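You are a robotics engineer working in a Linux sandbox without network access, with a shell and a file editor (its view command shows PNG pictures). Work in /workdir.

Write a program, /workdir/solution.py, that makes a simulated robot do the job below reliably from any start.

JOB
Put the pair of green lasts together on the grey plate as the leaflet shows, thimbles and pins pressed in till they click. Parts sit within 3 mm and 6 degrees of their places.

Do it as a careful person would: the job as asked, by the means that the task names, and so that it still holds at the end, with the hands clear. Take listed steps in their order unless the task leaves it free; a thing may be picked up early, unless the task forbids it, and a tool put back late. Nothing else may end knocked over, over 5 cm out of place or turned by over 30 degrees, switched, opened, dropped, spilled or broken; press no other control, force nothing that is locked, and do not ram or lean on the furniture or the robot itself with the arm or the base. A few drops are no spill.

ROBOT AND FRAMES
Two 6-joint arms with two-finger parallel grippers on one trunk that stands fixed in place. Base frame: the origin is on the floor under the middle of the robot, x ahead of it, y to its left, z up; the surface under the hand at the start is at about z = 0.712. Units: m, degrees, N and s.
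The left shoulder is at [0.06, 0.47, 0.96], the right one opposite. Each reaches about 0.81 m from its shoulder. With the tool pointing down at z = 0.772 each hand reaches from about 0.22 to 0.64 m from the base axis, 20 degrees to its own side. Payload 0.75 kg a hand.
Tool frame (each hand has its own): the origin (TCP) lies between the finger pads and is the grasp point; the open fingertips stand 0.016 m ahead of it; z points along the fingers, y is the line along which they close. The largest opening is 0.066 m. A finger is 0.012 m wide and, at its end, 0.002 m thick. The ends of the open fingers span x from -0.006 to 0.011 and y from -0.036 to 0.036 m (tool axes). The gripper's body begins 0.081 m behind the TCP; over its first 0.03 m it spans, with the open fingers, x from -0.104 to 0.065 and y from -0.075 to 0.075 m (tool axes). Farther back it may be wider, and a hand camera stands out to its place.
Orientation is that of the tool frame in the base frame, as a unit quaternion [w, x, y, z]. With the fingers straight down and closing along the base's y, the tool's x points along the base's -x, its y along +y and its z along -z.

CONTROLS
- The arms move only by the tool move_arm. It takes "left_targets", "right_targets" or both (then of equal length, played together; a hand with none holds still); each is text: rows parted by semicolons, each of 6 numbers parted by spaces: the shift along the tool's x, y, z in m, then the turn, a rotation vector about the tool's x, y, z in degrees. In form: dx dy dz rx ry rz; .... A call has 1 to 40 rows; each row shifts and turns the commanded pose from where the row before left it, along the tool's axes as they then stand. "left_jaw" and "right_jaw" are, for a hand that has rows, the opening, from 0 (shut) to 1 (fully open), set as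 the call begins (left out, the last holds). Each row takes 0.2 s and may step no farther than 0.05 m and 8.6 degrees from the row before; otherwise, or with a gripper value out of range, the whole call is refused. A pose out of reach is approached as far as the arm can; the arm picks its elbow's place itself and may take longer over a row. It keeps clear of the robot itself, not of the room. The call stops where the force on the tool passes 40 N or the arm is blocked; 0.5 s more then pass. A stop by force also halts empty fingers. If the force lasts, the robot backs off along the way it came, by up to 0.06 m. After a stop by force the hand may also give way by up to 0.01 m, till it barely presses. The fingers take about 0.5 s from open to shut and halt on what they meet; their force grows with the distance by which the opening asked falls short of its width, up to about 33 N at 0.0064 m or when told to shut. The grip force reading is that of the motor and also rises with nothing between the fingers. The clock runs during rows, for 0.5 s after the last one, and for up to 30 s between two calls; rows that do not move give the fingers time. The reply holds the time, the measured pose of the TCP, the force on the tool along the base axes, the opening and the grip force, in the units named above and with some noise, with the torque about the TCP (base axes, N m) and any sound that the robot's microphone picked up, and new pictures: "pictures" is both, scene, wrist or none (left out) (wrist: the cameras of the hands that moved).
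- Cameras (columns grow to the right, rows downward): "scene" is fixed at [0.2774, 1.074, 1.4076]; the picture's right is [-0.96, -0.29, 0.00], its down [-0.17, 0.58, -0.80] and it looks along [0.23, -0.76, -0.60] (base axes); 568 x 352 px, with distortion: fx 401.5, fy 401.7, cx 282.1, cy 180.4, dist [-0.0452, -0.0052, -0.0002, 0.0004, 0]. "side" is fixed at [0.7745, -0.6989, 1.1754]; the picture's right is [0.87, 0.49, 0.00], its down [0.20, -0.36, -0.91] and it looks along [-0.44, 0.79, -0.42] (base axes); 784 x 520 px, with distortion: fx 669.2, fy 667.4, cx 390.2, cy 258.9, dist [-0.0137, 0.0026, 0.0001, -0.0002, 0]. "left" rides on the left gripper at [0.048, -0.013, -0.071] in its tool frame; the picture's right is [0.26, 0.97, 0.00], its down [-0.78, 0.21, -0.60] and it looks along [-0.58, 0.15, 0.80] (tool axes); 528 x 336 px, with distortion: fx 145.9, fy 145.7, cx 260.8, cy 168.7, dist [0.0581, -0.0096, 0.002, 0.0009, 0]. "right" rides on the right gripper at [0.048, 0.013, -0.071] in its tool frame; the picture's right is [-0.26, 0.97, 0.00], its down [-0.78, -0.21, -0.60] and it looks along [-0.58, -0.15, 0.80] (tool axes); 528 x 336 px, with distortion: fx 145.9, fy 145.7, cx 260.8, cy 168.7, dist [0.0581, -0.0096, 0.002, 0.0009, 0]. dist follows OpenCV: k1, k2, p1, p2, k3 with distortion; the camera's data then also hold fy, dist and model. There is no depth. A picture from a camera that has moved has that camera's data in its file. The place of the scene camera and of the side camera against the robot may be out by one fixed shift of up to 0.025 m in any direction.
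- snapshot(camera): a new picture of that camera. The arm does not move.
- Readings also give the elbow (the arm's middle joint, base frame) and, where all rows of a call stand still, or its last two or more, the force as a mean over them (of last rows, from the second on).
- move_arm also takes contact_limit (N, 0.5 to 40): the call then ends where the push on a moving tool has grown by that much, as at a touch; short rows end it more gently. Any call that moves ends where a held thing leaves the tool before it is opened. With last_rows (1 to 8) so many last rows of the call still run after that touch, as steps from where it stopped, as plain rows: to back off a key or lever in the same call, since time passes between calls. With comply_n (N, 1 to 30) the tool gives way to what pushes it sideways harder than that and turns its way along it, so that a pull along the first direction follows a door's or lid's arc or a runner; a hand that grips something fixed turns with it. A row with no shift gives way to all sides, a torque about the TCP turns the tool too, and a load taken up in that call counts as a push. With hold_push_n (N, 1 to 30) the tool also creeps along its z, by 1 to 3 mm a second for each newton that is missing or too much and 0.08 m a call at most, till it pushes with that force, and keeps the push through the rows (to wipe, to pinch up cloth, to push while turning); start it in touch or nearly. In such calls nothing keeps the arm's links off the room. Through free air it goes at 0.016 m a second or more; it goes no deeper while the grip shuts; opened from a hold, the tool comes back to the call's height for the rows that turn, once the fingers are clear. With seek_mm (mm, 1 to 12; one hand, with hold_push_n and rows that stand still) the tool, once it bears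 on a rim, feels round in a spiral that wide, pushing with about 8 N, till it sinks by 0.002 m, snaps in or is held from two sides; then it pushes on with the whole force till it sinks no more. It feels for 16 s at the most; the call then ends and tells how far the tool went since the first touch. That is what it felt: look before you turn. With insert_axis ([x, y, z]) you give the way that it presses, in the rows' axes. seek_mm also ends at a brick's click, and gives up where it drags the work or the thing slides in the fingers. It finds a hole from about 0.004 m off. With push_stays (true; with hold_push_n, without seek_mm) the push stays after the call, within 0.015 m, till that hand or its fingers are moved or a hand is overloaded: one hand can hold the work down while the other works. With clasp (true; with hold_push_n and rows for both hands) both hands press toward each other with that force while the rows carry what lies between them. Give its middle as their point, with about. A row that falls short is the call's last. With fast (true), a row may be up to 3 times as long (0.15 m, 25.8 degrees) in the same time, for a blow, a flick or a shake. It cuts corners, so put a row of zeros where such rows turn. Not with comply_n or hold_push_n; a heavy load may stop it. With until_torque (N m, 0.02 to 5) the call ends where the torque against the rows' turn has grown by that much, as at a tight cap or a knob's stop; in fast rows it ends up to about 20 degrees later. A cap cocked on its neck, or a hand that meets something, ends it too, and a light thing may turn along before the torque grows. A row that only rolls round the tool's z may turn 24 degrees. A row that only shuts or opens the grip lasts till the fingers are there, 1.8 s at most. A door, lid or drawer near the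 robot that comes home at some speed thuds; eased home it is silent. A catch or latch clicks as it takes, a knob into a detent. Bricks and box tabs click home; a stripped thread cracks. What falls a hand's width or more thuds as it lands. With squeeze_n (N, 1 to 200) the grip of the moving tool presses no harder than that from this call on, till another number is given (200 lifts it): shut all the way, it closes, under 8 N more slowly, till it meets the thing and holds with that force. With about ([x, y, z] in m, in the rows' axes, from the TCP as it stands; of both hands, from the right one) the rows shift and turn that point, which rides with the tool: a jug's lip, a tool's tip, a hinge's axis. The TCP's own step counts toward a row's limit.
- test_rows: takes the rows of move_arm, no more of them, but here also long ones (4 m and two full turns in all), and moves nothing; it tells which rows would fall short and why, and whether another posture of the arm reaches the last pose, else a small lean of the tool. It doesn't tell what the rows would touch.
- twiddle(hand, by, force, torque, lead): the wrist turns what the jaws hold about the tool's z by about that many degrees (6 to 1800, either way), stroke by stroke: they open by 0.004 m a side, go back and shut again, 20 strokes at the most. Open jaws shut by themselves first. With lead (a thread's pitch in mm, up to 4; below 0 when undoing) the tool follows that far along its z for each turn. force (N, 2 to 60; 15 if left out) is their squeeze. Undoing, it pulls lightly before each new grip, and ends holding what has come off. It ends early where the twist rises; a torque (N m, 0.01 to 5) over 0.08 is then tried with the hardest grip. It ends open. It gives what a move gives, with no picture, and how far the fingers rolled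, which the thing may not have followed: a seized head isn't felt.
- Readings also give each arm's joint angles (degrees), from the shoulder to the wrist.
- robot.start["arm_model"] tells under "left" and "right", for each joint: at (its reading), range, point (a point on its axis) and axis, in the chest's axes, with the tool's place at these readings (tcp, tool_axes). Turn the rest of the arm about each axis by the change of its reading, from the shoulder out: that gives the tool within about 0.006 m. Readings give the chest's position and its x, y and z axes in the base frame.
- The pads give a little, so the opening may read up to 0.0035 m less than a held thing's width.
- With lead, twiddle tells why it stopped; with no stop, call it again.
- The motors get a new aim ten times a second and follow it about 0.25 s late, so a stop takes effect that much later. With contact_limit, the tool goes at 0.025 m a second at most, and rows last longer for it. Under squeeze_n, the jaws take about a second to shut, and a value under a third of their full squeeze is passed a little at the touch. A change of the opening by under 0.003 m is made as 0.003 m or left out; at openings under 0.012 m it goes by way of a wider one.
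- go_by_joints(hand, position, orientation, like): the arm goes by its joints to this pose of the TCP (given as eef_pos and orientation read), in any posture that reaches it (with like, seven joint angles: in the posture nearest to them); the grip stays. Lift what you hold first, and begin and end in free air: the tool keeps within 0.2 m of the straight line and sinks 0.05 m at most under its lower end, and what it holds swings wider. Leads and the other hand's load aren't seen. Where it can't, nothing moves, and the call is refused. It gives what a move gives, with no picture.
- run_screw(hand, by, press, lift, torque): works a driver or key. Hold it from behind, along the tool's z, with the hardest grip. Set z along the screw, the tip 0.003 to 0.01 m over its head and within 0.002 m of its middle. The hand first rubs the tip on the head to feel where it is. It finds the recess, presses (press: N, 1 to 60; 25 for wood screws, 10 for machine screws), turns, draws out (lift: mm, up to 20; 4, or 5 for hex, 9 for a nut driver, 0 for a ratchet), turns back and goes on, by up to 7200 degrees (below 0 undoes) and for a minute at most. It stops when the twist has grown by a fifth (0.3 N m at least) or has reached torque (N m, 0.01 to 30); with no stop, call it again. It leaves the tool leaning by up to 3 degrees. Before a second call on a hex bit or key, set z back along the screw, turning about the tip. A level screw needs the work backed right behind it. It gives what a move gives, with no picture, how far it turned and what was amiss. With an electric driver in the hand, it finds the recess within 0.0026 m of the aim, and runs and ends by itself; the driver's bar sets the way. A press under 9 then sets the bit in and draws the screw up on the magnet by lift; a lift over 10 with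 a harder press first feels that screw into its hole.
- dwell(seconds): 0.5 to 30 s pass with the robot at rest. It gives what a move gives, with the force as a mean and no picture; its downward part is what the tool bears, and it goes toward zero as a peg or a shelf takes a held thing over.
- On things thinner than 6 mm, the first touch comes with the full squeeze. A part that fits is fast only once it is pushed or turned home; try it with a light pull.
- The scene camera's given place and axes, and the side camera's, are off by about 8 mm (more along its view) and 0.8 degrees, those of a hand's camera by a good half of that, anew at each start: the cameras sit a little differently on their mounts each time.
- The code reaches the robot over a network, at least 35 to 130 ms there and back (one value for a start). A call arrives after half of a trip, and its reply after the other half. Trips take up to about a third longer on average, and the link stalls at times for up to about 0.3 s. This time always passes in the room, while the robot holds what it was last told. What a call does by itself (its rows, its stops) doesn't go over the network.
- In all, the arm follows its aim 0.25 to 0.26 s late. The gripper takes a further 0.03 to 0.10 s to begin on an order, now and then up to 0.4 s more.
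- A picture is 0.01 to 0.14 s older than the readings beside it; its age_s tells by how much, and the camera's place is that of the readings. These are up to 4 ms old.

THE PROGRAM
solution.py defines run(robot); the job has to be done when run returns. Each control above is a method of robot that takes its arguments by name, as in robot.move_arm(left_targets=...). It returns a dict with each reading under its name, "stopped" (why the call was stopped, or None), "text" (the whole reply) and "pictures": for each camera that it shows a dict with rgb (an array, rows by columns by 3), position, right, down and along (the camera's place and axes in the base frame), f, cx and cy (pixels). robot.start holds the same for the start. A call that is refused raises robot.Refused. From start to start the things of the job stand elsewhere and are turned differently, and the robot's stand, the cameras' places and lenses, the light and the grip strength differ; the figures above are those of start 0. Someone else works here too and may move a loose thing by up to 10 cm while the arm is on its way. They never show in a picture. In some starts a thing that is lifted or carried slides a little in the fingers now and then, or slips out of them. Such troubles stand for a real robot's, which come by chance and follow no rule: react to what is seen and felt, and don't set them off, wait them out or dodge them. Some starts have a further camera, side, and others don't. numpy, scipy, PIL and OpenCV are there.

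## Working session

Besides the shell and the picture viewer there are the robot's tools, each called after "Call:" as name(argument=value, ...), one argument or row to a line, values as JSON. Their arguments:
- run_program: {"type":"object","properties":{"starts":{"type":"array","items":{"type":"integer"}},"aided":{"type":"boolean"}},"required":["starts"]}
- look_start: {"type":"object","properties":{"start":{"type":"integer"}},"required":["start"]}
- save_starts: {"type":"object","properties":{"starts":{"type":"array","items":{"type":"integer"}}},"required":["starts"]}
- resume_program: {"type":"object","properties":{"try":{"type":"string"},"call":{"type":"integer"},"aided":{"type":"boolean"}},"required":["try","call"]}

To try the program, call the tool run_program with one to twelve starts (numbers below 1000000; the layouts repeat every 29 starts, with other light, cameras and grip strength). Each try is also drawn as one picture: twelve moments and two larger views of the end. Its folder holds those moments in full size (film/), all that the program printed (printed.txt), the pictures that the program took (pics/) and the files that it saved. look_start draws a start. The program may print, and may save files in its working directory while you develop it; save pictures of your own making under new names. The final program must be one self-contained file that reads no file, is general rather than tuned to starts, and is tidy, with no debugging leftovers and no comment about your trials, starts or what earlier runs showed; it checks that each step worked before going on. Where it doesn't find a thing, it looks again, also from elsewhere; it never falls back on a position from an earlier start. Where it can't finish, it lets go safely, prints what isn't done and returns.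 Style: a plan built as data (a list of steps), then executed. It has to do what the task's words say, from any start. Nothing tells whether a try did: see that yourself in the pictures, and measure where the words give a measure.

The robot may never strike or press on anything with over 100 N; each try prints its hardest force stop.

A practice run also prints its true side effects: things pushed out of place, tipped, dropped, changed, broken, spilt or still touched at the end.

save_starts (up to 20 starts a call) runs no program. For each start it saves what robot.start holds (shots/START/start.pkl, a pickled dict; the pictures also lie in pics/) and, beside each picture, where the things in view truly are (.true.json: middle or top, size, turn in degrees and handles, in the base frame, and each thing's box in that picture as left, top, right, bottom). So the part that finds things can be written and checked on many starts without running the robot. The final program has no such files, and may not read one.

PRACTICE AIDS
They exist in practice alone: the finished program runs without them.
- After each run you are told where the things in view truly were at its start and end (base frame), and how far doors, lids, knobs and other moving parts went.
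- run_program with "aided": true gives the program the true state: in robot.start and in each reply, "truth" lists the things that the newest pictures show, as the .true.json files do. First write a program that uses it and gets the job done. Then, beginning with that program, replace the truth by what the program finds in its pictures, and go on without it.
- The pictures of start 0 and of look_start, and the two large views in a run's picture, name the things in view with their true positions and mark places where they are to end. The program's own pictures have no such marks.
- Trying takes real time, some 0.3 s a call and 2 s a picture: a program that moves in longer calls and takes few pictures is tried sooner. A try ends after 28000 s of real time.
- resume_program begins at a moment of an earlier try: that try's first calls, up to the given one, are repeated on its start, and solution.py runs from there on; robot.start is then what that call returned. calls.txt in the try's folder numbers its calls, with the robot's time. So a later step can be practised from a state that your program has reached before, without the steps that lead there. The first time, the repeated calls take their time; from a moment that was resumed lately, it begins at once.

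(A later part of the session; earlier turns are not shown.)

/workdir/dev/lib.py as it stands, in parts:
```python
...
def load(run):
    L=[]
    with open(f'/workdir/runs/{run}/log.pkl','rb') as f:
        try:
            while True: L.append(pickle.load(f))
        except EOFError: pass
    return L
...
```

```bash
cd /workdir && cat src/20_models.py src/30_vision.py; cat dev/m4.py; cat dev/lib.py
```

```text
# ---------------------------------------------------------------- shapes of the parts, in mm

# Level sections of the left last: height, back, front, four sine and three cosine terms of its side.
LAST_SECTIONS = [
    (0, -66.0, 70.0, 24.5, 1.9, 2.9, -3.0, 0.3, -3.3, -3.2),
    (7, -72.3, 72.4, 27.2, 2.9, 3.1, -3.2, 0.3, -3.5, -3.4),
    (14, -73.2, 71.1, 27.5, 3.3, 3.0, -2.3, 0.0, -3.9, -3.3),
    (21, -72.7, 63.6, 26.8, 2.7, 3.1, -2.1, 0.5, -2.9, -2.7),
    (27, -71.3, 49.6, 26.4, 1.4, 3.1, -1.0, 1.0, -1.4, -1.7),
    (32.5, -70.0, 37.1, 26.0, 0.4, 2.9, -0.1, 1.1, -0.3, -0.8),
    (39, -67.3, 24.9, 23.8, -0.1, 2.3, 0.2, 1.0, -0.1, -0.1),
    (47, -64.0, 14.8, 19.5, -0.2, 2.0, 0.1, 1.0, -0.1, -0.1),
    (55, -61.2, 8.8, 16.7, -0.2, 1.9, 0.0, 1.0, 0.0, -0.2),
    (63.2, -57.1, 3.1, 13.4, 0.1, 1.2, 0.1, 1.1, -0.1, 0.0)]
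CUT, STEP, CROWN = -22.74, 32.5, 63.2
BORE, PIN_HOLE, DOWEL = (-41.0, 1.3), (-10.05, 1.3), (8.26, -4.84)
PLATE_TOP, POCKET_FLOOR, RACK_HOLES = 12.26, 9.6, (-66.6, -22.2, 22.2, 66.6)
PEGS = [(-69.87, 25.03), (-69.87, 61.42), (72.7, 18.5), (70.04, 56.1)]
# Sections of a finger: depth along the tool, its extent in x, and its extent in y beyond the jaw.
FINGER_SECTIONS = np.array([(-68, -31, 31, 8.0, 54), (-57, -29, 30, 7.3, 50), (-50, -24.6, 22.9, 6.61, 27),
                            (-12, -10.94, 14.71, 2.84, 14.26), (16.45, -0.77, 8.92, 0.15, 2.12)])


def last_section(z, back, front, *terms):
    """A ring of 40 points, of which the first 23 lie ahead of the cut."""
    cut = np.arccos((2 * CUT - back - front) / (front - back))
    a = np.r_[np.linspace(-cut, cut, 22, endpoint=False), np.linspace(cut, 2 * np.pi - cut, 18, endpoint=False)]
    side = np.c_[np.sin(np.outer(a, [1, 2, 3, 4])), np.cos(np.outer(a, [0, 1, 2]))] @ terms
    return np.c_[(back + front) / 2 + (front - back) / 2 * np.cos(a), side, np.full(40, z)]


def body_mesh():
    rings = np.array([last_section(*section) for section in LAST_SECTIONS])
    heel = rings[5:].copy()
    heel[0] += (heel[1] - heel[0]) * 0.01
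    heel[:, :23] = np.linspace(heel[:, 0], heel[:, 22], 23, axis=1)
    return (loft(np.r_[rings[:6], heel], "green") + rim(circle(6.05, CROWN, BORE), "dark") + rim(circle(3.3, STEP, PIN_HOLE), "dark")
            + lathe([(2.6, STEP), (2.6, STEP + 5.5), (1.6, STEP + 6.5)], "bare", DOWEL, 10))


def block_mesh():
    rings = [last_section(*section)[:23] for section in LAST_SECTIONS[5:]]
    return (loft(rings, "green") + rim(circle(3.55, CROWN, PIN_HOLE), "dark")).moved(pose((0, 0, -STEP * MM)))


def heel_mesh():
    a = np.linspace(90, 270, 19) * DEG
    c = np.cos(a)
    edge = np.c_[15.87 + 32.01 * c, np.sin(a) * (20.07 - 2.73 * c + 4.4 * c ** 2 - 1.84 * c ** 4)]
    studs = [lathe([(2.32, 2.2), (2.32, 11.7), (1.4, 13.1)], "any", (-0.15, y), 10) for y in (-10.23, 10.23)]
    return joined([loft([np.c_[edge, np.full(19, z)] for z in (0, 2.2)], "any")] + studs)


def thimble_mesh():
    return lathe([(3.8, -16), (5.65, -13.5), (5.65, 13), (7.8, 13), (7.8, 16)], "any") + rim(circle(3.45, 16), "dark")


def pin_mesh():
    return lathe([(1.3, -44), (2.5, -42), (2.5, 0), (6.15, 0), (6.15, 13), (4.5, 15)], "brass", n=12)


def tie_mesh():
    pegs = [lathe([(1.5, -22), (2.7, -20), (2.7, 0)], "any", (x, 0), 10) for x in (-43.3, 43.3)]
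    return joined([box(53.5, 7.75, 14, "red")] + pegs)


def rack_mesh():
    return joined([box(85.5, 14.6, 21.7, "brass")] + [rim(circle(6.55, 21.7, (x, 0)), "dark") for x in (-66.6, 66.6)])


def plate_mesh(border):
    """The plate; its border serves to find it, but is too like its shadow to measure by."""
    pegs = joined([lathe([(3.89, PLATE_TOP), (3.89, 25.94), (2.09, 30)], "brass", at, 10) for at in PEGS])
    slab = box(88, 90, PLATE_TOP, "dark") if border else box(88, 90, POCKET_FLOOR, "dark").plain()
    return slab + pegs + pegs.mirrored()


def finger_rings(opening, levels):
    """Sections of the finger on the tool's +y side at the given depths."""
    x0, x1, y0, y1 = (np.interp(levels, FINGER_SECTIONS[:, 0], column) for column in FINGER_SECTIONS.T[1:])
    half = opening / MM / 2
    return np.array([oblong(*section) for section in zip(x0, x1, y0 + half, y1 + half, levels)])


# ---------------------------------------------------------------- fitting meshes to pictures

class View:
    """A picture with the pose of its camera and a mask of the pixels that show the scene.

    Its `screens` are triangles that may hide what is looked for. Its `greenery` are those of green things,
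    against which other green things have no outline.
    """

    def __init__(self, picture, camera, balance=1.0):
        self.rgb = (picture["rgb"] * balance).astype(np.float32)
        self.camera = camera
        self.focus = np.array([picture["f"], picture.get("fy", picture["f"])])
        self.centre = np.array([picture["cx"], picture["cy"]])
        self.bend = picture.get("dist", [0] * 5)[:4]
        self.free = np.zeros(self.rgb.shape[:2], np.uint8)
        self.free[3:-3, 3:-3] = 1
        self.slopes, self.screens, self.greenery = {}, [], []

    def pixels(self, points):
        local = (points - self.camera[:3, 3]) @ self.camera[:3, :3]
        xy = np.clip(local[..., :2] / np.maximum(local[..., 2:], 1e-3), -3, 3)
        x, y = xy[..., 0], xy[..., 1]
        r = np.minimum(x * x + y * y, 5)
        k1, k2, p1, p2 = self.bend
        k = 1 + r * (k1 + k2 * r)
        bent = np.stack([x * k + 2 * p1 * x * y + p2 * (r + 2 * x * x), y * k + 2 * p2 * x * y + p1 * (r + 2 * y * y)], -1)
        return bent * self.focus + self.centre

    def sample(self, image, pixels, how=cv2.INTER_LINEAR):
        """Values of an image of this view's size at a two-dimensional array of pixels."""
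        return cv2.remap(image, pixels.astype(np.float32), None, how)

    def shows(self, points):
        return self.sample(self.free, self.pixels(points)[None], cv2.INTER_NEAREST)[0] > 0

    def without(self, shapes):
        """A copy in which the given sets of points are masked out."""
        view = copy.copy(self)
        view.free, view.slopes = self.free.copy(), {}
        for points in shapes:
            if carry(inverse(self.camera), points)[:, 2].min() > 0.01:
                cv2.fillConvexPoly(view.free, cv2.convexHull(self.pixels(points).round().astype(np.int32)), 0)
        return view

    def slope(self, cue, blur):
        if (cue, blur) not in self.slopes:
            self.slopes[cue, blur] = squashed_slope(self.rgb, cue, blur, 0.12) * self.free[..., None]
        return self.slopes[cue, blur]


def squashed_slope(rgb, cue, blur, faint):
    """Gradient of a cue, squashed so that all edges beyond a faint one count much alike."""
    smooth = cv2.GaussianBlur(rgb, (0, 0), blur)
    light = smooth.mean(2) + 25
    value = smooth @ CUE_COLOURS[cue] / light if cue > 1 else -np.log(light)
    slope = np.dstack([cv2.Sobel(value, -1, 1, 0), cv2.Sobel(value, -1, 0, 1)]) * (blur * 0.3)
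    return slope / np.sqrt((slope ** 2).sum(2, keepdims=True) + faint ** 2)


def hidden(view, points, triangles):
    """Which points lie behind one of the triangles."""
    points, triangles = carry(inverse(view.camera), points), carry(inverse(view.camera), triangles)
    triangles = triangles[(triangles[..., 2] > 0.004).all(1)]
    p, t = points[:, :2] / points[:, 2:], triangles[..., :2] / triangles[..., 2:]
    low, high = t.min(1), t.max(1)
    i, j = np.nonzero((p[:, :1] >= low[:, 0]) & (p[:, :1] <= high[:, 0]) & (p[:, 1:] >= low[:, 1]) & (p[:, 1:] <= high[:, 1]))
    d = t[j] - p[i, None]
    share = d[:, [1, 2, 0], 0] * d[:, [2, 0, 1], 1] - d[:, [1, 2, 0], 1] * d[:, [2, 0, 1], 0]
    share /= share.sum(1, keepdims=True) + 1e-18
    nearness = (share / triangles[j, :, 2]).sum(1)
    out = np.zeros(len(points), bool)
    out[i[(share >= 0).all(1) & (nearness * (points[i, 2] - 1.2 * MM) > 1)]] = True
    return out


class Outline:
    """Points along the visible edges of a mesh, with their outward directions in the picture."""

    def __init__(self, view, mesh, frame):
        eye = view.camera[:3, 3]
        facing = (mesh.normals * unit(carry(inverse(frame), eye) - mesh.middles)).sum(1) > np.where(mesh.solid, 0, 0.2)
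        edges = mesh.edges[facing[mesh.edges[:, 2]] != facing[mesh.edges[:, 3]]]
        corners = carry(frame, mesh.points)
        ends = view.pixels(corners[edges[:, :2]])
        run = np.r_[0, np.cumsum(np.minimum(np.linalg.norm(ends[:, 1] - ends[:, 0], axis=1), 500) / 2.2)]
        at = np.arange(0.5, max(run[-1], 0.6))
        edge = np.clip(np.searchsorted(run, at) - 1, 0, len(edges) - 1)
        share, edges = ((at - run[edge]) / (np.diff(run)[edge] + 1e-9))[:, None], edges[edge]
        a, b = corners[edges[:, 0]], corners[edges[:, 1]]
        points = a + (b - a) * share
        inward = carry(frame, mesh.middles[np.where(facing[edges[:, 2]], edges[:, 2], edges[:, 3])]) - points
        out = unit(np.cross(points - eye, b - a))
        out *= -np.sign((out * inward).sum(1, keepdims=True))
        seen = view.shows(points) & ((points - eye) @ view.camera[:3, 2] > 0.015)
        screens = np.concatenate([corners[mesh.triangles], *view.screens])
        seen[seen] = ~hidden(view, (points + out * 0.4 * MM)[seen], screens)
        green = seen & (edges[:, 4] == list(CUES).index("green"))
        if view.greenery and green.any():
            seen[green] = ~hidden(view, eye + 10 * (points + out * MM - eye)[green], np.concatenate(view.greenery))
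        self.points, self.cues = points[seen], edges[seen, 4]
        self.pixels = view.pixels(self.points)
        self.flow = (view.pixels(self.points[:, None] + 1e-5 * np.eye(3)) - self.pixels[:, None]) / 1e-5
        along = np.einsum("nij,ni->nj", self.flow, (b - a)[seen])
        across = unit(along[:, ::-1] * [1, -1])
        self.across = across * np.sign(np.einsum("nij,ni,nj->n", self.flow, out[seen], across))[:, None]
        arms = self.points - frame[:3, 3]
        self.flow = np.concatenate([self.flow, np.cross(arms[..., None], self.flow, axis=1)], 1)
        self.rates = np.einsum("nij,nj->ni", self.flow, self.across)

    def peaks(self, view, reach):
        """Offsets and strengths of the colour steps within `reach` pixels across each point."""
        offsets = np.arange(-reach - 1.5, reach + 1.51, 0.5)
        lines = self.pixels[:, None] + offsets[:, None] * self.across[:, None]
        along = (self.across[:, ::-1] * [1, -1])[:, None]
        s = sum(view.sample(view.rgb, lines + k * along, cv2.INTER_CUBIC) for k in (-0.9, 0, 0.9)) / 3
        step = (s[:, :-6] + 2 * s[:, 1:-5] + s[:, 2:-4] - s[:, 4:-2] - 2 * s[:, 5:-1] - s[:, 6:]) / 4
        e = np.where(self.cues[:, None] == 0, np.sqrt((step ** 2).mean(2)), (step * CUE_COLOURS[self.cues][:, None]).sum(2))
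        before, here, after = e[:, :-2], e[:, 1:-1], e[:, 2:]
        contrast = here / (s[:, 4:-4].mean(2) + 25) * view.sample(view.free, lines[:, 4:-4], cv2.INTER_NEAREST)
        peak = (here >= before) & (here > after) & (contrast > 0.02)
        place = offsets[4:-4] + 0.25 * (before - after) / np.where(peak, before - 2 * here + after, -1) * peak
        contrast = contrast * peak
        return place, contrast ** 2 / (contrast ** 2 + 0.07 ** 2) * np.sqrt(contrast / (contrast.max(1, keepdims=True) + 1e-9))


def match(place, strength, expected, blur):
    """For each outline point the offset of its likely edge, and the trust in it."""
    weight = strength * np.exp(-0.5 * ((place - expected[:, None]) / blur) ** 2)
    total = weight.sum(1)
    return (weight * place).sum(1) / (total + 1e-9), total / (total + 0.15)


NORMAL_DRAWS = np.random.default_rng(0).standard_normal((1500, 6))
FAIR = 0.42


def rough_steps(view, line, doubt, count):
    """The few distinct steps within `doubt` that lay an outline best on the picture's edges."""
    pick = np.unique(np.linspace(0, len(line.cues) - 1, 160).astype(int))
    flow, cues = line.flow[pick], line.cues[pick]
    draws = NORMAL_DRAWS @ np.linalg.cholesky(doubt + 1e-14 * np.eye(6)).T
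    moves = np.tensordot(draws, flow, (1, 1))
    blur = float(np.clip(np.round(moves.std(0).mean() / 3), 1, 3))
    score = -0.004 * (NORMAL_DRAWS ** 2).sum(1)
    for cue in np.unique(cues):
        k = cues == cue
        agree = -(view.sample(view.slope(cue, blur), line.pixels[pick][k] + moves[:, k]) * line.across[pick][k]).sum(2)
        score += (agree if cue else np.abs(agree)).mean(1) * np.sqrt(k.mean())
    steps = []
    for _ in range(count):
        best = score.argmax()
        steps.append(draws[best])
        score[np.linalg.norm(moves - moves[best], axis=2).mean(1) < 1.5 * blur + 1] = -9
    return steps


class Fit:
    """A mesh laid on a picture: its pose, the doubt left in it, and the share of its edges that were found."""

    def __init__(self, view, mesh, guess, doubt, step=np.zeros(6), blurs=(2.5, 1.7, 1.2, 0.9, 0.7)):
        prior = np.linalg.inv(doubt)
        self.frame, self.doubt, self.count = guess, doubt, 0
        self.quality = self.weakest = self.worth = self.surprise = 0.0
        for blur in blurs:
            self.line = line = Outline(view, mesh, nudged(guess, step))
            if len(line.cues) < 12:
                return
            place, strength = line.peaks(view, np.ceil(2.5 * blur + 1))
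            change = np.zeros(6)
            for _ in range(4):
                offset, trust = match(place, strength, line.rates @ change, blur)
                weighted = line.rates.T * trust * 0.4 / blur ** 2
                self.knowledge = weighted @ line.rates
                change = np.linalg.solve(self.knowledge + prior, weighted @ offset - prior @ step)
            step = step + change
        self.trust = trust
        self.frame, self.doubt = nudged(guess, step), np.linalg.inv(self.knowledge + prior)
        self.quality, self.count, self.surprise = trust.mean(), len(trust), step @ prior @ step
        counts = np.bincount(line.cues)
        shares = np.bincount(line.cues, trust) / np.maximum(counts, 1)
        self.weakest = shares[counts >= min(12, counts.max())].min()
        self.worth = np.average(shares, weights=np.sqrt(counts)) * self.count / (self.count + 10) - 0.003 * self.surprise

    @property
    def sound(self):
        return self.worth > FAIR and self.surprise < 30


def best_fit(view, mesh, guess, doubt, hints=()):
    """The best of the fits from a guess, from hints and from the rough matches around the guess."""
    fits = [Fit(view, mesh, guess, doubt, step_to(guess, start)) for start in (guess, *hints)]
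    line = Outline(view, mesh, guess)
    if len(line.cues) >= 12:
        wobble = np.sqrt(((line.rates @ doubt) * line.rates).sum(1).mean())
        steps = rough_steps(view, line, doubt, int(np.clip(wobble, 1, 7))) if wobble > 1.2 else []
        fits += [Fit(view, mesh, guess, doubt, step) for step in steps]
    return max(fits, key=lambda fit: fit.worth)


# ---------------------------------------------------------------- finding things anywhere on the bench

def plan_view(mesh, rest):
    """Points, outward directions and cues of a mesh's outline as seen from straight above."""
    blank = {"rgb": np.zeros((420, 420, 3)), "f": 1500, "cx": 210, "cy": 210}
    line = Outline(View(blank, pose(UP, about("x", 180))), mesh, rest)
    pick = np.unique(np.linspace(0, len(line.cues) - 1, 110).astype(int))
    return line.points[pick], (line.across[pick] * [1, -1]) @ [1, 1j], line.cues[pick]


class Chart:
    """The edges of several pictures, laid out on level planes over a stretch of the bench."""

    def __init__(self, views, low, high, cell):
        self.views, self.low, self.cell, self.layers = views, np.array(low), cell, {}
        self.grid = np.stack(np.meshgrid(*[np.arange(a, b, cell) for a, b in zip(low, high)], indexing="ij"), -1)

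    def layer(self, cue, level):
        """Edge directions as complex numbers; their angles are doubled where the cue has no sense."""
        if (cue, level) not in self.layers:
            points = np.dstack([self.grid, np.full(self.grid.shape[:2], TABLE + level)]).astype(np.float32)
            total, weights = 0, 0
            for view in self.views:
                pixels, ray = view.pixels(points), points - view.camera[:3, 3]
                weight = cv2.erode(view.sample(view.free, pixels, cv2.INTER_NEAREST), np.ones((5, 5))) * -unit(ray)[..., 2] ** 3
                slope = squashed_slope(view.sample(view.rgb, pixels), cue, 1.0, 0.04).view(np.complex64)[..., 0]
                slope = 1j * slope.conj()
                total, weights = total + weight * (slope if cue else slope ** 2), weights + weight
            self.layers[cue, level] = (total / np.maximum(weights, 0.15)).astype(np.complex64)
        return self.layers[cue, level]

    def candidates(self, mesh, rest, count, apart=22 * MM):
        """The poses at which the outline of a resting mesh best agrees with the edges, with few edges around it."""
        points, outward, cues = plan_view(mesh, rest)
        spots = points[:, :2] @ [1, 1j] / self.cell
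        border = int(np.abs(spots).max()) + 2
        keys = [(cue, round(z / (3 * self.cell)) * 3 * self.cell) for cue, z in zip(cues, points[:, 2])]
        layers = {key: np.pad(self.layer(*key), border) for key in set(keys)}
        weights = np.bincount(cues)[cues] ** -0.5
        yaws = np.linspace(0, 360, int(2.5 * border), endpoint=False)
        rows, columns = self.grid.shape[:2]
        best, best_yaw = np.full((rows, columns), -9.0), np.zeros((rows, columns))
        for yaw in yaws:
            spin, score = np.exp(1j * yaw * DEG), np.zeros((rows, columns), np.complex64)
            for spot, out, key, weight in zip(spots * spin, outward * spin, keys, weights / weights.sum()):
                i, j = border + round(spot.real), border + round(spot.imag)
                score += layers[key][i:i + rows, j:j + columns] * np.complex64(weight * (-out if key[0] else out ** 2).conjugate())
            best_yaw[score.real > best] = yaw
            best = np.maximum(best, score.real)
        ring = np.abs(np.hypot(*np.mgrid[-border - 10:border + 11, -border - 10:border + 11]) - border - 5) < 4
        best -= 0.5 * cv2.filter2D(np.abs(self.layer(0, 0.0)), -1, ring / ring.sum())
        found = []
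        for _ in range(count):
            i, j = np.unravel_index(best.argmax(), best.shape)
            found.append((float(best[i, j]), flat(*self.grid[i, j], best_yaw[i, j]) @ rest))
            best[np.linalg.norm(self.grid - self.grid[i, j], axis=2) < apart] = -9
        return found
def run(robot):
    robot = Recorder(robot)
    try:
        robot.start = robot.move_arm(left_targets="0 0 0 0 0 0", right_targets="0 0 0 0 0 0", left_jaw=1, right_jaw=1, pictures="wrist")
        b = Bench(robot); survey(b, b.plate, 2)
        for a, n in PLAN[1:STEP_NO]:
            t = b.things[n]; t.put(SEATS[n].frame(b), spread(0.7, 1)); t.seated = t.checked = True
        for a, n in PLAN[1:STEP_NO]:
            if 'body' in n: measure(b, b.things[n], CLOSE_VIEWS); trust_seat(b, b.things[n])
        r = b.things[PLAN[STEP_NO][1]]; r.put(flat(*WHERE), loose_doubt(10, 20)); r.fallen, r.checked = True, False
        recover(b); save(b, str(STEP_NO))
        undone = work(b, PLAN[STEP_NO:STEP_NO + 1]); recover(b); print("Not done:", [n for _, n in undone][:1])
    except Exception:
        say(traceback.format_exc(), True)
STEP_NO, WHERE = 12, (0.51, -0.16, -30)
PATIENCE = 2
import glob,sys,pickle,os,json,time,copy,itertools
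for f in sorted(glob.glob('/workdir/src/[1-9]*.py')): exec(compile(open(f).read(),f,'exec'))
sys.path.insert(0,'/workdir/dev')
import data as D, base as B
from data import sheet, plot
np.set_printoptions(precision=2,suppress=True,linewidth=200)
def draw(view,lines,sc=2,box=None,gamma=1):
    im=cv2.resize((255*(np.clip(view.rgb,0,255)/255)**gamma).astype(np.uint8),None,fx=sc,fy=sc,interpolation=cv2.INTER_CUBIC)
    for l in lines:
        px=l.line.pixels if hasattr(l,'line') else l.pixels; w=getattr(l,'trust',np.ones(len(px)))
        for u,t in zip(px,w if len(w)==len(px) else np.zeros(len(px))): cv2.circle(im,tuple(((u+.5)*sc-.5).round().astype(int).tolist()),1 if sc>1.5 else 0,(255,0,255) if t>.5 else (0,160,255),-1)
    if box is not None:
        x0,y0,x1,y1=[int(b*sc) for b in box]; im=im[max(y0,0):y1,max(x0,0):x1]
    return im
def gn(V,x,prior,state,idx,sigs,h=1e-5,verbose=True,wt=1.):
    """state(x,v)->(mesh,frame): frame in the world of v['view'].camera"""
    x=np.array(x,float); n=len(x)
    for sig in sigs:
        r0,Jp=prior(x); data=[]
        for v in V:
            mesh,T=state(x,v); view=v['view']; l=Outline(view,mesh,T,v.get('others',())); v['line']=l
            if 'keep' in v:
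                m=v['keep'](carry(inverse(T),l.points))
                for a in('edges','share','points','cues','pixels','flow','across','rates'): setattr(l,a,getattr(l,a)[m])
            if len(l.cues)<6: v['rms']=v['w']=0; continue
            pos,st=l.peaks(view,np.ceil(2.5*sig+1)); I=np.array(idx(v)); J=[]
            for i in I:
                y=x.copy(); y[i]+=h; m2,T2=state(y,v); a,b=m2.points[l.edges[:,0]],m2.points[l.edges[:,1]]
                J.append(((carry(T2,a+(b-a)*l.share)-l.points)*l.rates[:,:3]).sum(1)/h)
            data.append((v,I,np.stack(J,1),pos,st))
        dx=np.zeros(n)
        for it in range(4):
            H=Jp.T@Jp; b=-Jp.T@r0
            for v,I,J,pos,st in data:
                mu,w=match(pos,st,J@dx[I],sig); ww=wt*w/sig**2
                H[np.ix_(I,I)]+=J.T@(J*ww[:,None]); b[I]+=J.T@(ww*mu)
                e=mu-J@dx[I]; v['rms']=np.sqrt(np.sum(w*e**2)/(w.sum()+1e-9)); v['w']=w.mean(); v['line'].trust=w
            dx=np.linalg.solve(H,b)
        x+=dx
    if verbose: print('rms',round(np.mean([v['rms'] for v in V]),3),'w',round(np.mean([v['w'] for v in V]),3),flush=True)
    return x,np.sqrt(np.diag(np.linalg.inv(H)))
def capprior(x0,sg,reg=None):
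    if reg is None: return lambda x:((x-x0)/sg,np.diag(1/sg))
    return lambda x:(np.r_[(x-x0)/sg,reg@x],np.r_[np.diag(1/sg),reg])
def things(s):
    T={}
    for f in glob.glob(f'/workdir/shots/{s%29}/pics/*.true.json'):
        for t in json.load(open(f))['things']:
            if 'centre' in t: T[t['name'],tuple(t['centre'])]=t
    return list(T.values())
def load(run):
    L=[]
    with open(f'/workdir/runs/{run}/log.pkl','rb') as f:
        try:
            while True: L.append(pickle.load(f))
        except EOFError: pass
    return L
class End(BaseException): pass
class Replay:
    class Refused(Exception): pass
    def __init__(s,run): s.L=load(run); s.start=s.L[0][2]; s.n=0; s.truth=s.start.get('truth')
    def __getattr__(s,name):
        if name.startswith('__'): raise AttributeError(name)
        def call(**kw):
            pic=bool(kw.get('pictures'))
            if s.n+1>=len(s.L): raise End()
            if not pic and s.L[s.n+1][1].get('pictures'): return s.L[s.n][2]
            s.n+=1
            while pic and not s.L[s.n][1].get('pictures'):
                s.n+=1
                if s.n>=len(s.L): raise End()
            s.truth=s.L[s.n][2].get('truth') or s.truth
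            return s.L[s.n][2]
        return call
KINDS={n:t.kind for n,t in [(n,type('T',(),{'kind':k})) for n,k in {**{'plate':PLATE,'rack':RACK,'tie':TIE,'rest':REST},**{f'{s} {n}':k for s in SIGN for n,k in (('body',BODY[s]),('block',BLOCK[s]),('heel plate',HEEL),('thimble',THIMBLE),('pin',PIN))}}.items()]}
def fits(run):
    F=[]
    with open(f'/workdir/runs/{run}/fits.pkl','rb') as f:
        try:
            while True: F.append(pickle.load(f))
        except EOFError: pass
    return F
def replies(run): return {r.get('n',i):r for i,(_,_,r) in enumerate(load(run))}
def view_of(R,f):
    v=View(R[f['n']]['pictures'][f['side']],f['camera'],f['balance']); mask_fingers(v,f['tool'],f['opening']); v.greenery=[carry(T,KINDS[k].mesh.points)[KINDS[k].mesh.triangles] for k,T in f['frames'].items() if k!=f['name'] and KINDS[k] in GREEN]; return v
def screens_of(f): return [carry(T,KINDS[k].mesh.points)[KINDS[k].mesh.triangles] for k,T in f['frames'].items() if k!=f['name']]+([carry(f['other'][0],fingers_mesh(f['other'][1]).points)[fingers_mesh(f['other'][1]).triangles]] if f.get('other') else [])
def crop(R,f,frame=None,size=420,gamma=0.7,bare=False,half=None):
    v=view_of(R,f); k=KINDS[f['name']]; T=f['frame'] if frame is None else frame
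    px=v.pixels(carry(T,k.mesh.points)); c=(px.min(0)+px.max(0))/2; h=half or max(np.ptp(px,axis=0).max()/2*1.35,22); sc=size/2/h
    M=np.array([[sc,0,size/2-sc*c[0]],[0,sc,size/2-sc*c[1]]])
    im=cv2.warpAffine((255*(np.clip(v.rgb,0,255)/255)**gamma).astype(np.uint8),M,(size,size),flags=cv2.INTER_CUBIC)
    if not bare:
        v.screens=screens_of(f); l=Outline(v,k.mesh,T)
        if len(l.cues):
            pl,st=l.peaks(v,3); _,w=match(pl,st,np.zeros(len(pl)),0.7)
            for u,t in zip(l.pixels,w): cv2.circle(im,tuple((M@np.r_[u,1]).round().astype(int).tolist()),2 if sc>3 else 1,(255,0,255) if t>.5 else (0,160,255),-1)
    cv2.putText(im,f"{f['n']} {f['name']} w{f['worth']:.2f} s{f['surprise']:.0f}",(4,14),0,0.45,(255,255,0),1)
    return im
def grid(ims,cols,path='/workdir/tmp/g.png'):
    ims=list(ims); ims+=[ims[0]*0]*(-len(ims)%cols)
    cv2.imwrite(path,np.vstack([np.hstack(ims[i:i+cols]) for i in range(0,len(ims),cols)])[...,::-1])
```

```bash
cd /workdir && ls runs | tail -30; cat runs/059_start277/printed.txt; cat runs/059_start279/printed.txt; cat tmp/pp.py tmp/zz.py tmp/rest.py
```

```text
054_start257
054_start258
054_start259
055_start214
056_start214
057_start255
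058_start260
058_start261
058_start262
058_start263
058_start264
058_start265
058_start266
058_start267
058_start268
058_start269
058_start270
058_start271
059_start272
059_start273
059_start274
059_start275
059_start276
059_start277
059_start278
059_start279
059_start280
059_start281
059_start282
059_start283
To fit the left block: the left arm was stopped: stopped in row 31 (left hand): the held thing left the tool; the commanded pose is now the measured one
To fit the left block: the left arm was stopped: stopped in row 4 (left hand): the held thing left the tool; the commanded pose is now the measured one
To fit the left block: the left block is not where it was
To fit the left block: the left block is not where it was
To fit the left block: the fingers have missed the left block
To fit the left block: the fingers have missed the left block
To fit the left block: the left arm was stopped: stopped in row 5 (left hand): the held thing left the tool; the commanded pose is now the measured one
To fit the left block: the left block does not lie as it seemed to
To fit the left block: the fingers have missed the left block
To fit the left block: the fingers have missed the left block
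To fit the left block: the left arm was stopped: stopped in row 3 (left hand): the held thing left the tool; the commanded pose is now the measured one
To fit the left block: the fingers have missed the left block
Not done: fit the left block
Not done: fit the right block
Not done: fit the left pin
Not done: press the left pin
Not done: fit the right pin
Not done: press the right pin
Not done: fit the tie
To fit the left heel plate: the left arm was stopped: stopped in row 12 (left hand): the held thing left the tool; the commanded pose is now the measured one
To fit the left heel plate: there is no way to move the left heel plate
To fit the left heel plate: there is no way to move the left heel plate
To fit the left heel plate: there is no way to move the left heel plate
To fit the left heel plate: there is no way to move the left heel plate
To fit the left heel plate: there is no way to move the left heel plate
Not done: fit the left heel plate
Not done: tuck the left heel plate
Not done: fit the right heel plate
Not done: tuck the right heel plate
Not done: fit the left body
Not done: fit the right body
Not done: fit the left thimble
Not done: press the left thimble
Not done: fit the right thimble
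Not done: press the right thimble
Not done: fit the left block
Not done: fit the right block
Not done: fit the left pin
Not done: press the left pin
Not done: fit the right pin
Not done: press the right pin
Not done: fit the tie
import sys,glob,cv2,numpy as np,json
run=sys.argv[1]; F=sorted((int(f.split('/')[-1].split('_')[0]),f) for f in glob.glob(f'/workdir/runs/{run}/pics/*.png'))
if sys.argv[2]=='ls':
    for n,f in F:
        if int(sys.argv[3])<=n<=int(sys.argv[4]): print(n,f.split('_')[-1][0],np.round(np.array(json.load(open(f[:-3]+'json'))['position'])*1000).astype(int),end='; ')
    print()
else:
    ims=[]
    for n,f in F:
        if str(n) in sys.argv[2:]:
            im=cv2.imread(f)[:230]; cv2.putText(im,f'{n}',(4,14),0,0.5,(0,255,255),1); ims.append(im)
    ims+=[ims[0]*0]*(len(ims)%2); cv2.imwrite('/workdir/tmp/g.png',np.vstack([np.hstack(ims[i:i+2]) for i in range(0,len(ims),2)]))
import sys,glob,cv2,numpy as np,json
run=sys.argv[1]; P=np.array([float(v) for v in sys.argv[2].split(',')])/1000; R=int(sys.argv[3])
F=sorted((int(f.split('/')[-1].split('_')[0]),f) for f in glob.glob(f'/workdir/runs/{run}/pics/*.png'))
ims=[]
for n,f in F:
    if str(n) in sys.argv[4:]:
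        c=json.load(open(f[:-3]+'json')); d=P-np.array(c['position']); z=d@c['along']
        u,v=c['cx']+c['f']*(d@c['right'])/z, c['cy']+c['f']*(d@c['down'])/z
        im=cv2.getRectSubPix(cv2.imread(f),(2*R,2*R),(float(u),float(v))); im=cv2.resize(im,(250,250),interpolation=cv2.INTER_CUBIC)
        cv2.putText(im,f'{n}',(4,14),0,0.5,(0,0,255),1); ims.append(im)
k=min(4,len(ims)); ims+=[ims[0]*0]*(-len(ims)%k); cv2.imwrite('/workdir/tmp/g.png',np.vstack([np.hstack(ims[i:i+k]) for i in range(0,len(ims),k)]))
exec(open('/workdir/dev/lib.py').read())
from scipy.spatial import ConvexHull, KDTree
k=BLOCK['left']; P=k.mesh.points/MM
rings=np.array([last_section(*s)[:23] for s in LAST_SECTIONS[5:]]); zs=np.linspace(32.5,63.2,60); m=0;c=0
for z in zs:
    r=np.array([[np.interp(z,rings[:,0,2],rings[:,i,j]) for j in (0,1)] for i in range(23)]); x,y=r.T; cr=x*np.roll(y,-1)-np.roll(x,-1)*y; A=cr.sum()/2
    c=c+np.r_[((x+np.roll(x,-1))*cr).sum()/6,((y+np.roll(y,-1))*cr).sum()/6,A*(z-32.5)]; m+=A
c/=m; print('com',c,'vol',m*30.7/60/1000,'middle',k.middle/MM)
n=40000; i=np.arange(n)+.5; z=1-2*i/n; a=np.pi*(1+5**.5)*i; Dn=np.c_[np.sqrt(1-z*z)*np.cos(a),np.sqrt(1-z*z)*np.sin(a),z]
h=((P-c)@Dn.T).max(0); nb=KDTree(Dn).query(Dn,40)[1]; nxt=nb[np.arange(n),h[nb].argmin(1)]
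for _ in range(12): nxt=nxt[nxt]
for j,cnt in zip(*np.unique(nxt,return_counts=True)):
    d=Dn[j]; top=(P@d).max(); print('down',d,'share',round(cnt/n,3),'com h',round(h[j],1),'middle h',round(top-k.middle@d/MM,1),'origin h',round(top,1),'pitch',round(np.degrees(np.arcsin(d[0]))),'roll',round(np.degrees(np.arctan2(-d[1],-d[2]))))
print(np.round(rings[0,:,:2].T,0)); print(np.round(rings[-1,:,:2].T,0))
for az in range(-100,101,10):
    t=np.linspace(0,70,281)*DEG; d=np.c_[np.cos(t)*np.cos(az*DEG),np.cos(t)*np.sin(az*DEG),np.sin(t)]; hh=((P-c)@d.T).max(0); print(f'{az}:{t[hh.argmin()]/DEG:.0f}/{hh.min():.1f}',end=' ')
```

```bash
cd /workdir && grep -n "left the tool" runs/059_start277/calls.txt | cut -c1-200 | head; grep -n "left the tool" runs/059_start279/calls.txt | cut -c1-200; head -c 600 runs/059_start277/calls.txt; echo; cat dev/note.py dev/rec.py dev/m1.py; cat src/45_hand.py
```

```text
1 1.8 s go_by_joints
2 3.4 s go_by_joints
3 10.5 s move_arm
4 11.3 s move_arm
5 13.3 s move_arm
6 14.2 s move_arm
7 16.9 s move_arm
8 17.7 s move_arm
9 22.6 s move_arm
10 23.4 s move_arm
11 28.5 s move_arm
12 29.3 s move_arm
13 35.3 s move_arm
14 36.1 s move_arm
15 41.2 s move_arm
16 42.1 s move_arm
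17 46.8 s move_arm
18 47.6 s move_arm
19 53.0 s move_arm
20 53.8 s move_arm
21 59.6 s move_arm
22 60.5 s move_arm
23 63.9 s move_arm
24 64.8 s move_arm
25 70.6 s move_arm
26 71.4 s move_arm
27 76.2 s move_arm
28 77.0 s move_arm
29 81.0 s move_arm
30 81.8 s move_arm
31 84.9 s move_arm
32 85.8 s move
TRUE = {'heel plate': 'heel plate', 'body': 'last body', 'thimble': 'steel thimble', 'block': 'instep block', 'pin': 'brass pin', 'tie': 'pair tie', 'plate': 'pairing plate', 'rack': 'pin rack', 'rest': 'tie rest'}
def truth_of(robot, thing):
    key = next(v for k, v in TRUE.items() if thing.name.endswith(k))
    T = [t for t in (robot.truth or []) if t['name'].endswith(key) and 'centre' in t]
    return min(T, key=lambda t: np.linalg.norm(t['centre'] - thing.middle)) if T else None
NOTES = open('notes.txt', 'w')
def say(s, loud=False):
    NOTES.write(s + '\n'); NOTES.flush()
    if loud: print(s, flush=True)
def note(what, arm, thing, step=None):
    r = arm.reply; s = f"{arm.robot.n:4d} {what:14s} {arm.side[0]} op {arm.opening/MM:.1f} F {np.round(r[arm.side+'_ft_force']).astype(int)}"
    if step is not None: s += ' d ' + ' '.join(f'{v:.1f}' for v in step[:3]/MM) + ' | ' + ' '.join(f'{v:.1f}' for v in step[3:]/DEG)
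    t = truth_of(arm.robot, thing)
    if t: s += f"  T {np.round(np.array(t['centre'])/MM).astype(int)} y{t['yaw']:.0f} t{t['tilt']} est {np.round(thing.middle/MM,1)} y{heading(thing.frame[:,0]):.0f} t{angle(thing.frame[:3,2],UP):.0f}"
    if r.get('heard'): s += ' ' + str(r['heard']).upper()
    say(s)
def save(bench, name):
    arms = bench.arms.values(); robot = next(iter(arms)).robot
    state = dict(n=robot.n, doubt=bench.belief.doubt, values=[e.value for e in bench.belief.estimates], cleared=bench.cleared, worker=bench.worker.side,
                 arms={a.side: dict(joints=a.joints, aim=a.aim, push=a.push, extra_lag=a.extra_lag, tints=a.tints, opening=a.opening, parked=a.parked, reply={k: v for k, v in a.reply.items() if k != 'pictures'}) for a in arms},
                 things={n: dict(slot=t.pose.slot.start // 6, known=t.known, checked=t.checked, seated=t.seated, fallen=t.fallen) for n, t in bench.things.items()},
                 start={k: v for k, v in robot.start.items()})
    pickle.dump(state, open(f'state_{name}.pkl', 'wb'))
    say(f'saved {name} {robot.n}')
def restore(robot, state):
    robot.start = state['start']; bench = Bench(robot); bench.belief.doubt = state['doubt'].copy(); bench.cleared = state['cleared']
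    for e, v in zip(bench.belief.estimates, state['values']): e.value = v
    bench.worker = bench.arms[state.get('worker') or state.get('active') or 'left']
    for a in bench.arms.values(): a.parked = a is not bench.worker
    for side, d in state['arms'].items(): bench.arms[side].__dict__.update(d)
    for n, d in state['things'].items():
        t = bench.things[n]; t.pose = bench.belief.estimates[d['slot']]; t.known, t.checked, t.seated = d['known'], d['checked'], d['seated']; t.fallen = d.get('fallen', False)
    robot.n = state['n']
    return bench
FITS = open('fits.pkl', 'wb'); _best_fit, _sight, NOW = best_fit, Bench.sight, []
def best_fit(view, mesh, guess, doubt, hints=()):
    fit = _best_fit(view, mesh, guess, doubt, hints)
    if NOW:
        b, arm, thing = NOW[-1]; tint = np.mean(arm.tints or [np.ones(3)], 0)
        pickle.dump(dict(n=arm.robot.n, side=arm.side, name=thing.name, held=bool(thing.holder), guess=guess, doubt=doubt, camera=view.camera, tool=arm.tool, opening=arm.opening, balance=tint.mean() / tint,
                         other=None if b.other(arm).parked else (b.other(arm).tool, b.other(arm).opening), frames={k: t.frame for k, t in b.things.items() if t.known}, frame=fit.frame, after=fit.doubt, worth=fit.worth, surprise=fit.surprise, count=fit.count, sound=fit.sound), FITS); FITS.flush()
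    return fit
def sight(self, view, arm, thing, *a, **k):
    NOW.append((self, arm, thing))
    try: return _sight(self, view, arm, thing, *a, **k)
    finally: NOW.pop()
Bench.sight = sight
import pickle, time, os, traceback, sys
np.set_printoptions(precision=2, suppress=True, linewidth=200)
class Recorder:
    def __init__(s, robot):
        s.robot, s.start, s.Refused, s.log = robot, robot.start, robot.Refused, []
        s.f = open('log.pkl', 'wb'); pickle.dump(('start', {}, robot.start), s.f); s.n = 0; s.truth = robot.start.get('truth')
    def __getattr__(s, name):
        if name.startswith('__'): raise AttributeError(name)
        def call(**kw):
            r = getattr(s.robot, name)(**kw); s.n += 1; r['n'] = s.n
            pickle.dump((name, kw, r), s.f); s.f.flush(); s.truth = r.get('truth') or s.truth
            if r.get('heard') or r.get('stopped'): say(f"{s.n:4d} ** heard {r.get('heard')} stopped {r.get('stopped')}")
            return r
        return call
def run(robot):
    robot = Recorder(robot)
    try:
        if 'STATES' in globals():
            state = STATES[min(STATES, key=lambda t: abs(t - robot.start['time']))]
            b = restore(robot, state); steps = PLAN[state['step']:][:state['limit']]
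        else: b = Bench(robot); steps = PLAN[:]
        undone = work(b, steps); recover(b); print("Not done:", [n for _, n in undone][:1])
    except Exception:
        say(traceback.format_exc(), True)


# ---------------------------------------------------------------- the hand's shape

WIDEST = 0.066
HAND_BOXES = [((-22, 36), (-75, 75), (-110, -81)), ((-111, -60), (-22, 22), (-135, -95)),
              ((44, 66), (-25, 25), (-90, -70)), ((-50, 50), (-45, 45), (-170, -125))]
WRIST = unit(NORMAL_DRAWS[:250, :3]) * 0.06 - LINKS[5]
HAND_BODY = np.concatenate([np.stack(np.meshgrid(*[np.linspace(a, b, (b - a) // 13 + 2) for a, b in spans]), -1).reshape(-1, 3) * MM
                            for spans in HAND_BOXES] + [WRIST])


def hand_points(opening):
    """Points all over the hand, in the tool's frame."""
    rings = finger_rings(opening, [16.45, 13, 9, 4, -2, -10, -19, -29, -40, -50, -57, -68])
    finger = np.linspace(rings, np.roll(rings, 1, 1), 3, endpoint=False).reshape(-1, 3) * MM
    return np.r_[finger, finger * [1, -1, 1], HAND_BODY]


def fingers_mesh(opening):
    """Both fingers, with only those edges that are straight on the real ones."""
    finger = loft(finger_rings(opening, [-48, -12, 16.45]), "dark")
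    x, _, z = finger.points[finger.edges[:, :2]].mean(1).T / MM
    finger.edges = finger.edges[(z > -47) & ((z > -11) | (x < 0))]
    return finger + finger.mirrored()


def mask_fingers(view, tool, opening):
    rings = finger_rings(opening, np.linspace(-68, 16.45, 26)) * MM
    covered = np.zeros_like(view.free)
    for sign in (1, -1):
        pixels = view.pixels(carry(tool, rings * [1, sign, 1])).round().astype(np.int32)
        for near, far in zip(pixels, pixels[1:]):
            cv2.fillConvexPoly(covered, cv2.convexHull(np.r_[near, far]), 1)
    covered[int(0.8 * len(covered)):] = 1
    view.free[cv2.dilate(covered, np.ones((5, 5))) > 0] = 0
    view.slopes.clear()


# ---------------------------------------------------------------- moving an arm

OFFSET_DOUBT = np.diag([1.5, 1.5, 1.5, 2.0, 2.0, 2.0]) ** 2
SLACK_DOUBT = np.diag([0.1, 0.12, 0.15, 0.2, 0.2, 0.2]) ** 2
# How far a joint's aim runs ahead of the joint, going up and going down: degrees, and degrees per N m of load.
LAG = np.array([[0.14, 0.25, 0.15, 0.08, 0.17, 0.1], [-0.19, -0.65, -0.7, -0.03, -0.25, -0.17]])
LAG_PER_LOAD = np.array([[0, -0.065, 0, 0, -0.3, 0], [0, -0.245, 0, 0, -0.3, 0]])
STIFFNESS, LIGHT_TOUCH = 950.0, 3.5


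class Setback(Exception):
    """Something did not go as planned."""


# A reckoning that breaks down is dealt with like a setback.
MISHAPS = (Setback, ValueError, LookupError, cv2.error)


def require(condition, complaint):
    if not condition:
        raise Setback(complaint)


class Arm:
    """One arm, with its calibration; all poses are those of the true tool, not of its readings."""

    def __init__(self, robot, side, belief):
        self.robot, self.side, self.held, self.grasp, self.parked = robot, side, None, None, False
        self.joints = self.aim = read_joints(robot.start, side)
        self.offsets = Estimate(belief, np.zeros(6), OFFSET_DOUBT)
        self.slack = Estimate(belief, np.zeros(6), SLACK_DOUBT)
        mount = inverse(read_tool(robot.start, side)) @ read_camera(robot.start["pictures"][side])
        self.mount = Estimate(belief, mount, spread(4, 0.4))
        self.extra_lag, self.push, self.snaps, self.tints = np.zeros((2, 6)), 0.0, 0, []
        self.home = pose((0.27, 0.36 * SIGN[side], 1.0), about("y", 180))
        self.read(robot.start)

    @property
    def angles(self):
        return self.joints + self.offsets.value + self.slack.value

    @property
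    def tool(self):
        return chain(self.side, self.angles)[0]

    @property
    def camera(self):
        return self.tool @ self.mount.value

    def bulk(self, opening=None):
        """Points of the hand and of what it holds, in the tool's frame."""
        points = hand_points(self.opening if opening is None else opening)
        return np.r_[points, carry(self.held.pose.value, self.held.kind.mesh.points)] if self.held else points

    def effects(self, point):
        """How errors in the joints move a point that rides with the tool."""
        tool, jacobian, _ = chain(self.side, self.angles)
        return [(estimate, lever(point - tool[:3, 3]) @ jacobian) for estimate in (self.offsets, self.slack)]

    def read(self, reply):
        joints = read_joints(reply, self.side)
        keep = np.exp(-np.abs(joints - self.joints).sum() / 150)
        self.slack.value = self.slack.value * keep
        self.slack.loosen(SLACK_DOUBT * (1 - keep ** 2), keep)
        self.joints, self.opening, self.reply = joints, reply[self.side + "_opening"], reply
        self.snaps += any(word in str(reply.get("heard")) for word in ("snap", "click"))

    def command(self, control, **arguments):
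        try:
            self.read(getattr(self.robot, control)(**arguments))
        except self.robot.Refused as refusal:
            raise Setback(f"the {self.side} arm has refused a move: {refusal}") from None
        if self.reply["stopped"]:
            self.aim, self.push = self.joints, 0.0
            raise Setback(f"the {self.side} arm was stopped: {self.reply['stopped']}")

    def picture(self):
        self.send([], still=1, pictures="wrist")
        picture = self.reply["pictures"][self.side]
        pixels = picture["rgb"][:120:3, ::3].reshape(-1, 3).astype(float)
        pixels = pixels[(pixels.max(1) < 250) & (np.ptp(pixels, axis=1) < 0.3 * pixels.max(1))]
        if len(pixels) > 100 and len(self.tints) < 12:
            self.tints.append(np.median(pixels[pixels.sum(1) >= np.median(pixels.sum(1))], 0))
        tint = np.mean(self.tints or [np.ones(3)], 0)
        return View(picture, self.camera, tint.mean() / tint)

    def lags(self, joints):
        return LAG + LAG_PER_LOAD * chain(self.side, joints)[2] + self.extra_lag

    def send(self, aims, opening=None, still=0, **options):
        """Commands the arm through a list of joint aims."""
        poses, last = [chain(self.side, self.aim)[0]], self.aim
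        for aim in aims:
            change = step_to(poses[-1], chain(self.side, aim)[0])
            count = max(np.linalg.norm(change[:3]) / 0.035, np.linalg.norm(change[3:]) / DEG / 7, np.abs(aim - last).max() / 7)
            poses += [chain(self.side, between)[0] for between in np.linspace(last, aim, int(count) + 2)[1:]]
            last = aim
        steps = [inverse(a) @ b for a, b in zip(poses, poses[1:])] + [np.eye(4)] * still
        rows = [" ".join(f"{v:.7f}" for v in np.r_[step[:3, 3], turn_vector(step[:3, :3]) / DEG]) for step in steps]
        if opening is not None:
            options[self.side + "_jaw"] = float(np.clip(opening / WIDEST, 0, 1))
        for first in range(0, len(rows), 40):
            self.command("move_arm", **{self.side + "_targets": "; ".join(rows[first:first + 40])}, **options)
        self.aim = last
        require("leant on" not in self.reply["text"] or not aims, f"the {self.side} arm has touched something")

    def follow(self, path, opening=None, push=0.0):
        """Moves through true joint angles, each joint's aim leading it by what its friction takes, and by a push."""
        aims, start = [], self.joints
        here, lead, way, self.push = start, self.aim - start - self.push, np.zeros(6), push
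        for angles in path:
            goal = angles - self.angles + start
            way = np.where(np.abs(goal - here) > 0.05, np.sign(goal - here), 0)
            rising, falling = self.lags(goal)
            usual = np.where(way > 0, rising, falling)
            usual = np.where((lead - usual) * way > 0, (lead + usual) / 2, usual) if len(path) == 1 else usual
            wanted = np.where(way == 0, lead, usual)
            if np.abs(wanted - lead).max() > 0.6:
                aims.append(here + wanted + push)
            aims.append(goal + wanted + push)
            here, lead = goal, wanted
        self.send(aims, opening, still=int(np.abs(here - start).max() > 3))
        return way

    def pressing(self, height):
        """The lead of the joints that presses the tool straight up or down, as if to move it by a height."""
        lifts = chain(self.side, self.angles)[1][2]
        return height * lifts / (lifts @ lifts)

    def step(self, miss, point):
        """Makes a small move through free air, and learns the joints' friction from it.

        Shoulder and elbow are spared where turning them back would spoil more than it mends.
        """
        start, effect = self.joints, levers(self.side, self.angles, point)
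        rising, falling = self.lags(start) - (self.aim - start - self.push)

        def harm(change):
            risk = 0.22 * np.where(change > 0, rising, falling) * (np.abs(change) > 0.05) * np.linalg.norm(effect, axis=0)
            return np.linalg.norm(np.r_[effect @ change - miss * MISS_WEIGHTS, risk])

        change = min((resolve(self.side, self.angles, miss, point, still) for still in ((), (1,), (2,), (1, 2))), key=harm)
        way = self.follow([self.angles + change])
        surplus = self.aim - self.joints - self.lags(self.joints)
        self.extra_lag += 0.15 * np.clip(surplus, -0.6, 0.6) * [way > 0, way < 0] * (np.abs(self.joints - start) > 0.03)

    def miss(self, tool, point=np.zeros(3)):
        """The step that a point of the tool still has to make to a pose."""
        return step_to(self.tool @ pose(point), tool @ pose(point))

    def settle(self, tool, point, across, along, tries):
        for _ in range(tries):
            miss = self.miss(tool, point)
            if np.hypot(*miss[:2]) < across and abs(miss[2]) < along and np.linalg.norm(miss[3:]) < 1.5 * DEG:
                break
            self.step(miss, point)

    def glide(self, tool, point, force, guided=0.0, stride=2.4 * MM):
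        """Goes up or down to a pose in short steps, and returns how far from it it was held up.

        It stops at a light touch, but over the last `guided` of the way it pushes with up to `force`. A snap ends it.
        """
        way, snaps, push, idle = np.sign(self.miss(tool, point)[2]), self.snaps, 0.0, 0.0
        for _ in range(70):
            miss = self.miss(tool, point)
            left, length = miss[2] * way, np.clip(miss[2] * way, 1.2 * MM, stride)
            if left < 0.6 * MM or self.snaps > snaps:
                break
            upright = resolve(self.side, self.angles, np.r_[UP * way * length, 0, 0, 0], point)
            sideways = resolve(self.side, self.angles, miss * [1, 1, 0, 1, 1, 1] * (0.6 if left < guided else 1), point)
            # The shoulder must not turn back, or its friction would take up the push.
            share = 0.6 / max(-sideways[1] / upright[1], 0.6)
            self.follow([self.angles + upright + share * sideways], push=self.pressing(way * push))
            lost = length - (left - self.miss(tool, point)[2] * way)
            load, felt = (push - idle + lost) * STIFFNESS, -way * self.reply[self.side + "_ft_force"][2] - 2
            if lost > 0.7 * length and max(min(load, felt), load - 7) > (force if left < guided else LIGHT_TOUCH):
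                break
            push = max(push + np.clip(lost - 0.3 * length, -5 * MM, 2 * MM), 0)
            idle = push if lost < 0.5 * length and left > guided else idle
        if np.any(self.push):
            self.follow([self.angles])
        return max(self.miss(tool, point)[2] * way, 0)

    def ease(self):
        """Takes the load off what the tool rests on, without lifting it."""
        self.send([self.joints + self.lags(self.joints).mean(0)])

    def go_straight(self, tool):
        self.follow(line(self.side, self.angles, tool, 0.008))

    def approach(self, tool, point):
        """Lines up above a pose and goes down to it."""
        self.settle(shifted(tool, -UP * self.miss(tool, point)[2]), point, 1.5 * MM, 3 * MM, 3)
        self.go_straight(tool)

    def rise(self, height):
        self.go_straight(shifted(self.tool, UP * height))

    def grip(self, opening, squeeze=200):
        self.send([], opening, still=3, squeeze_n=squeeze)

    def go_home(self):
        """Goes to the resting pose by the joints, which also makes the aim exactly known."""
        aim = joints_for(self.side, self.home)
        like = np.insert(aim * np.where([1, 0, 0, 1, 0, 1], -SIGN[self.side], 1), 2, 0)
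        self.command("go_by_joints", hand=self.side, position=self.home[:3, 3].tolist(), orientation=[0, 0, 1, 0], like=like.tolist())
        self.aim, self.parked = aim, True
```

```bash
cd /workdir && ls runs/059_start277 | head -20; ls runs/059_start277/pics | tail -3; python3 tmp/pp.py 059_start277 ls 540 660; tail -2 runs/059_start277/calls.txt; python3 -c "
import json;print(json.load(open('/workdir/runs/059_start277/pics/'+sorted(__import__('os').listdir('/workdir/runs/059_start277/pics'))[-2])))"
```

```text
calls.txt
film
film.png
pics
printed.txt
solution.py
820_left.png
822_left.json
822_left.png
542 r [ 347 -135  867]; 545 r [ 350 -135  897]; 548 r [326 -98 901]; 550 r [325 -99 883]; 562 l [240 199 856]; 564 l [307 210 869]; 567 l [307 213 884]; 570 l [309 215 829]; 572 l [310 214 804]; 583 l [309 213 799]; 585 l [309 212 817]; 591 l [344  20 899]; 593 l [412  21 911]; 596 l [331   7 896]; 599 l [324   3 869]; 604 l [324   3 841]; 614 l [324   3 831]; 620 l [338  22 901]; 622 l [399  29 914]; 623 l [399  29 914]; 625 l [353  18 896]; 628 l [406  26 908]; 630 l [335  -4 897]; 632 l [335  -6 867]; 637 l [349  16 903]; 639 l [404  26 916]; 641 l [326   0 886]; 644 l [327   7 856]; 649 l [348  16 903]; 652 l [404  24 916]; 655 l [420  -4 911]; 658 l [423  -1 882]; 660 l [423   0 857]; 
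768 1659.5 s move_arm
769 1660.5 s go_by_joints
{'position': [0.4308, -0.0007, 0.8599], 'right': [-0.0443, -0.9965, -0.0719], 'down': [-0.9197, 0.0126, 0.3924], 'along': [-0.3901, 0.0836, -0.917], 'f': 145.9, 'cx': 260.8, 'cy': 168.7, 'fy': 145.7, 'dist': [0.0581, -0.0096, 0.002, 0.0009, 0], 'model': 'radial', 'age_s': 0.023}
```

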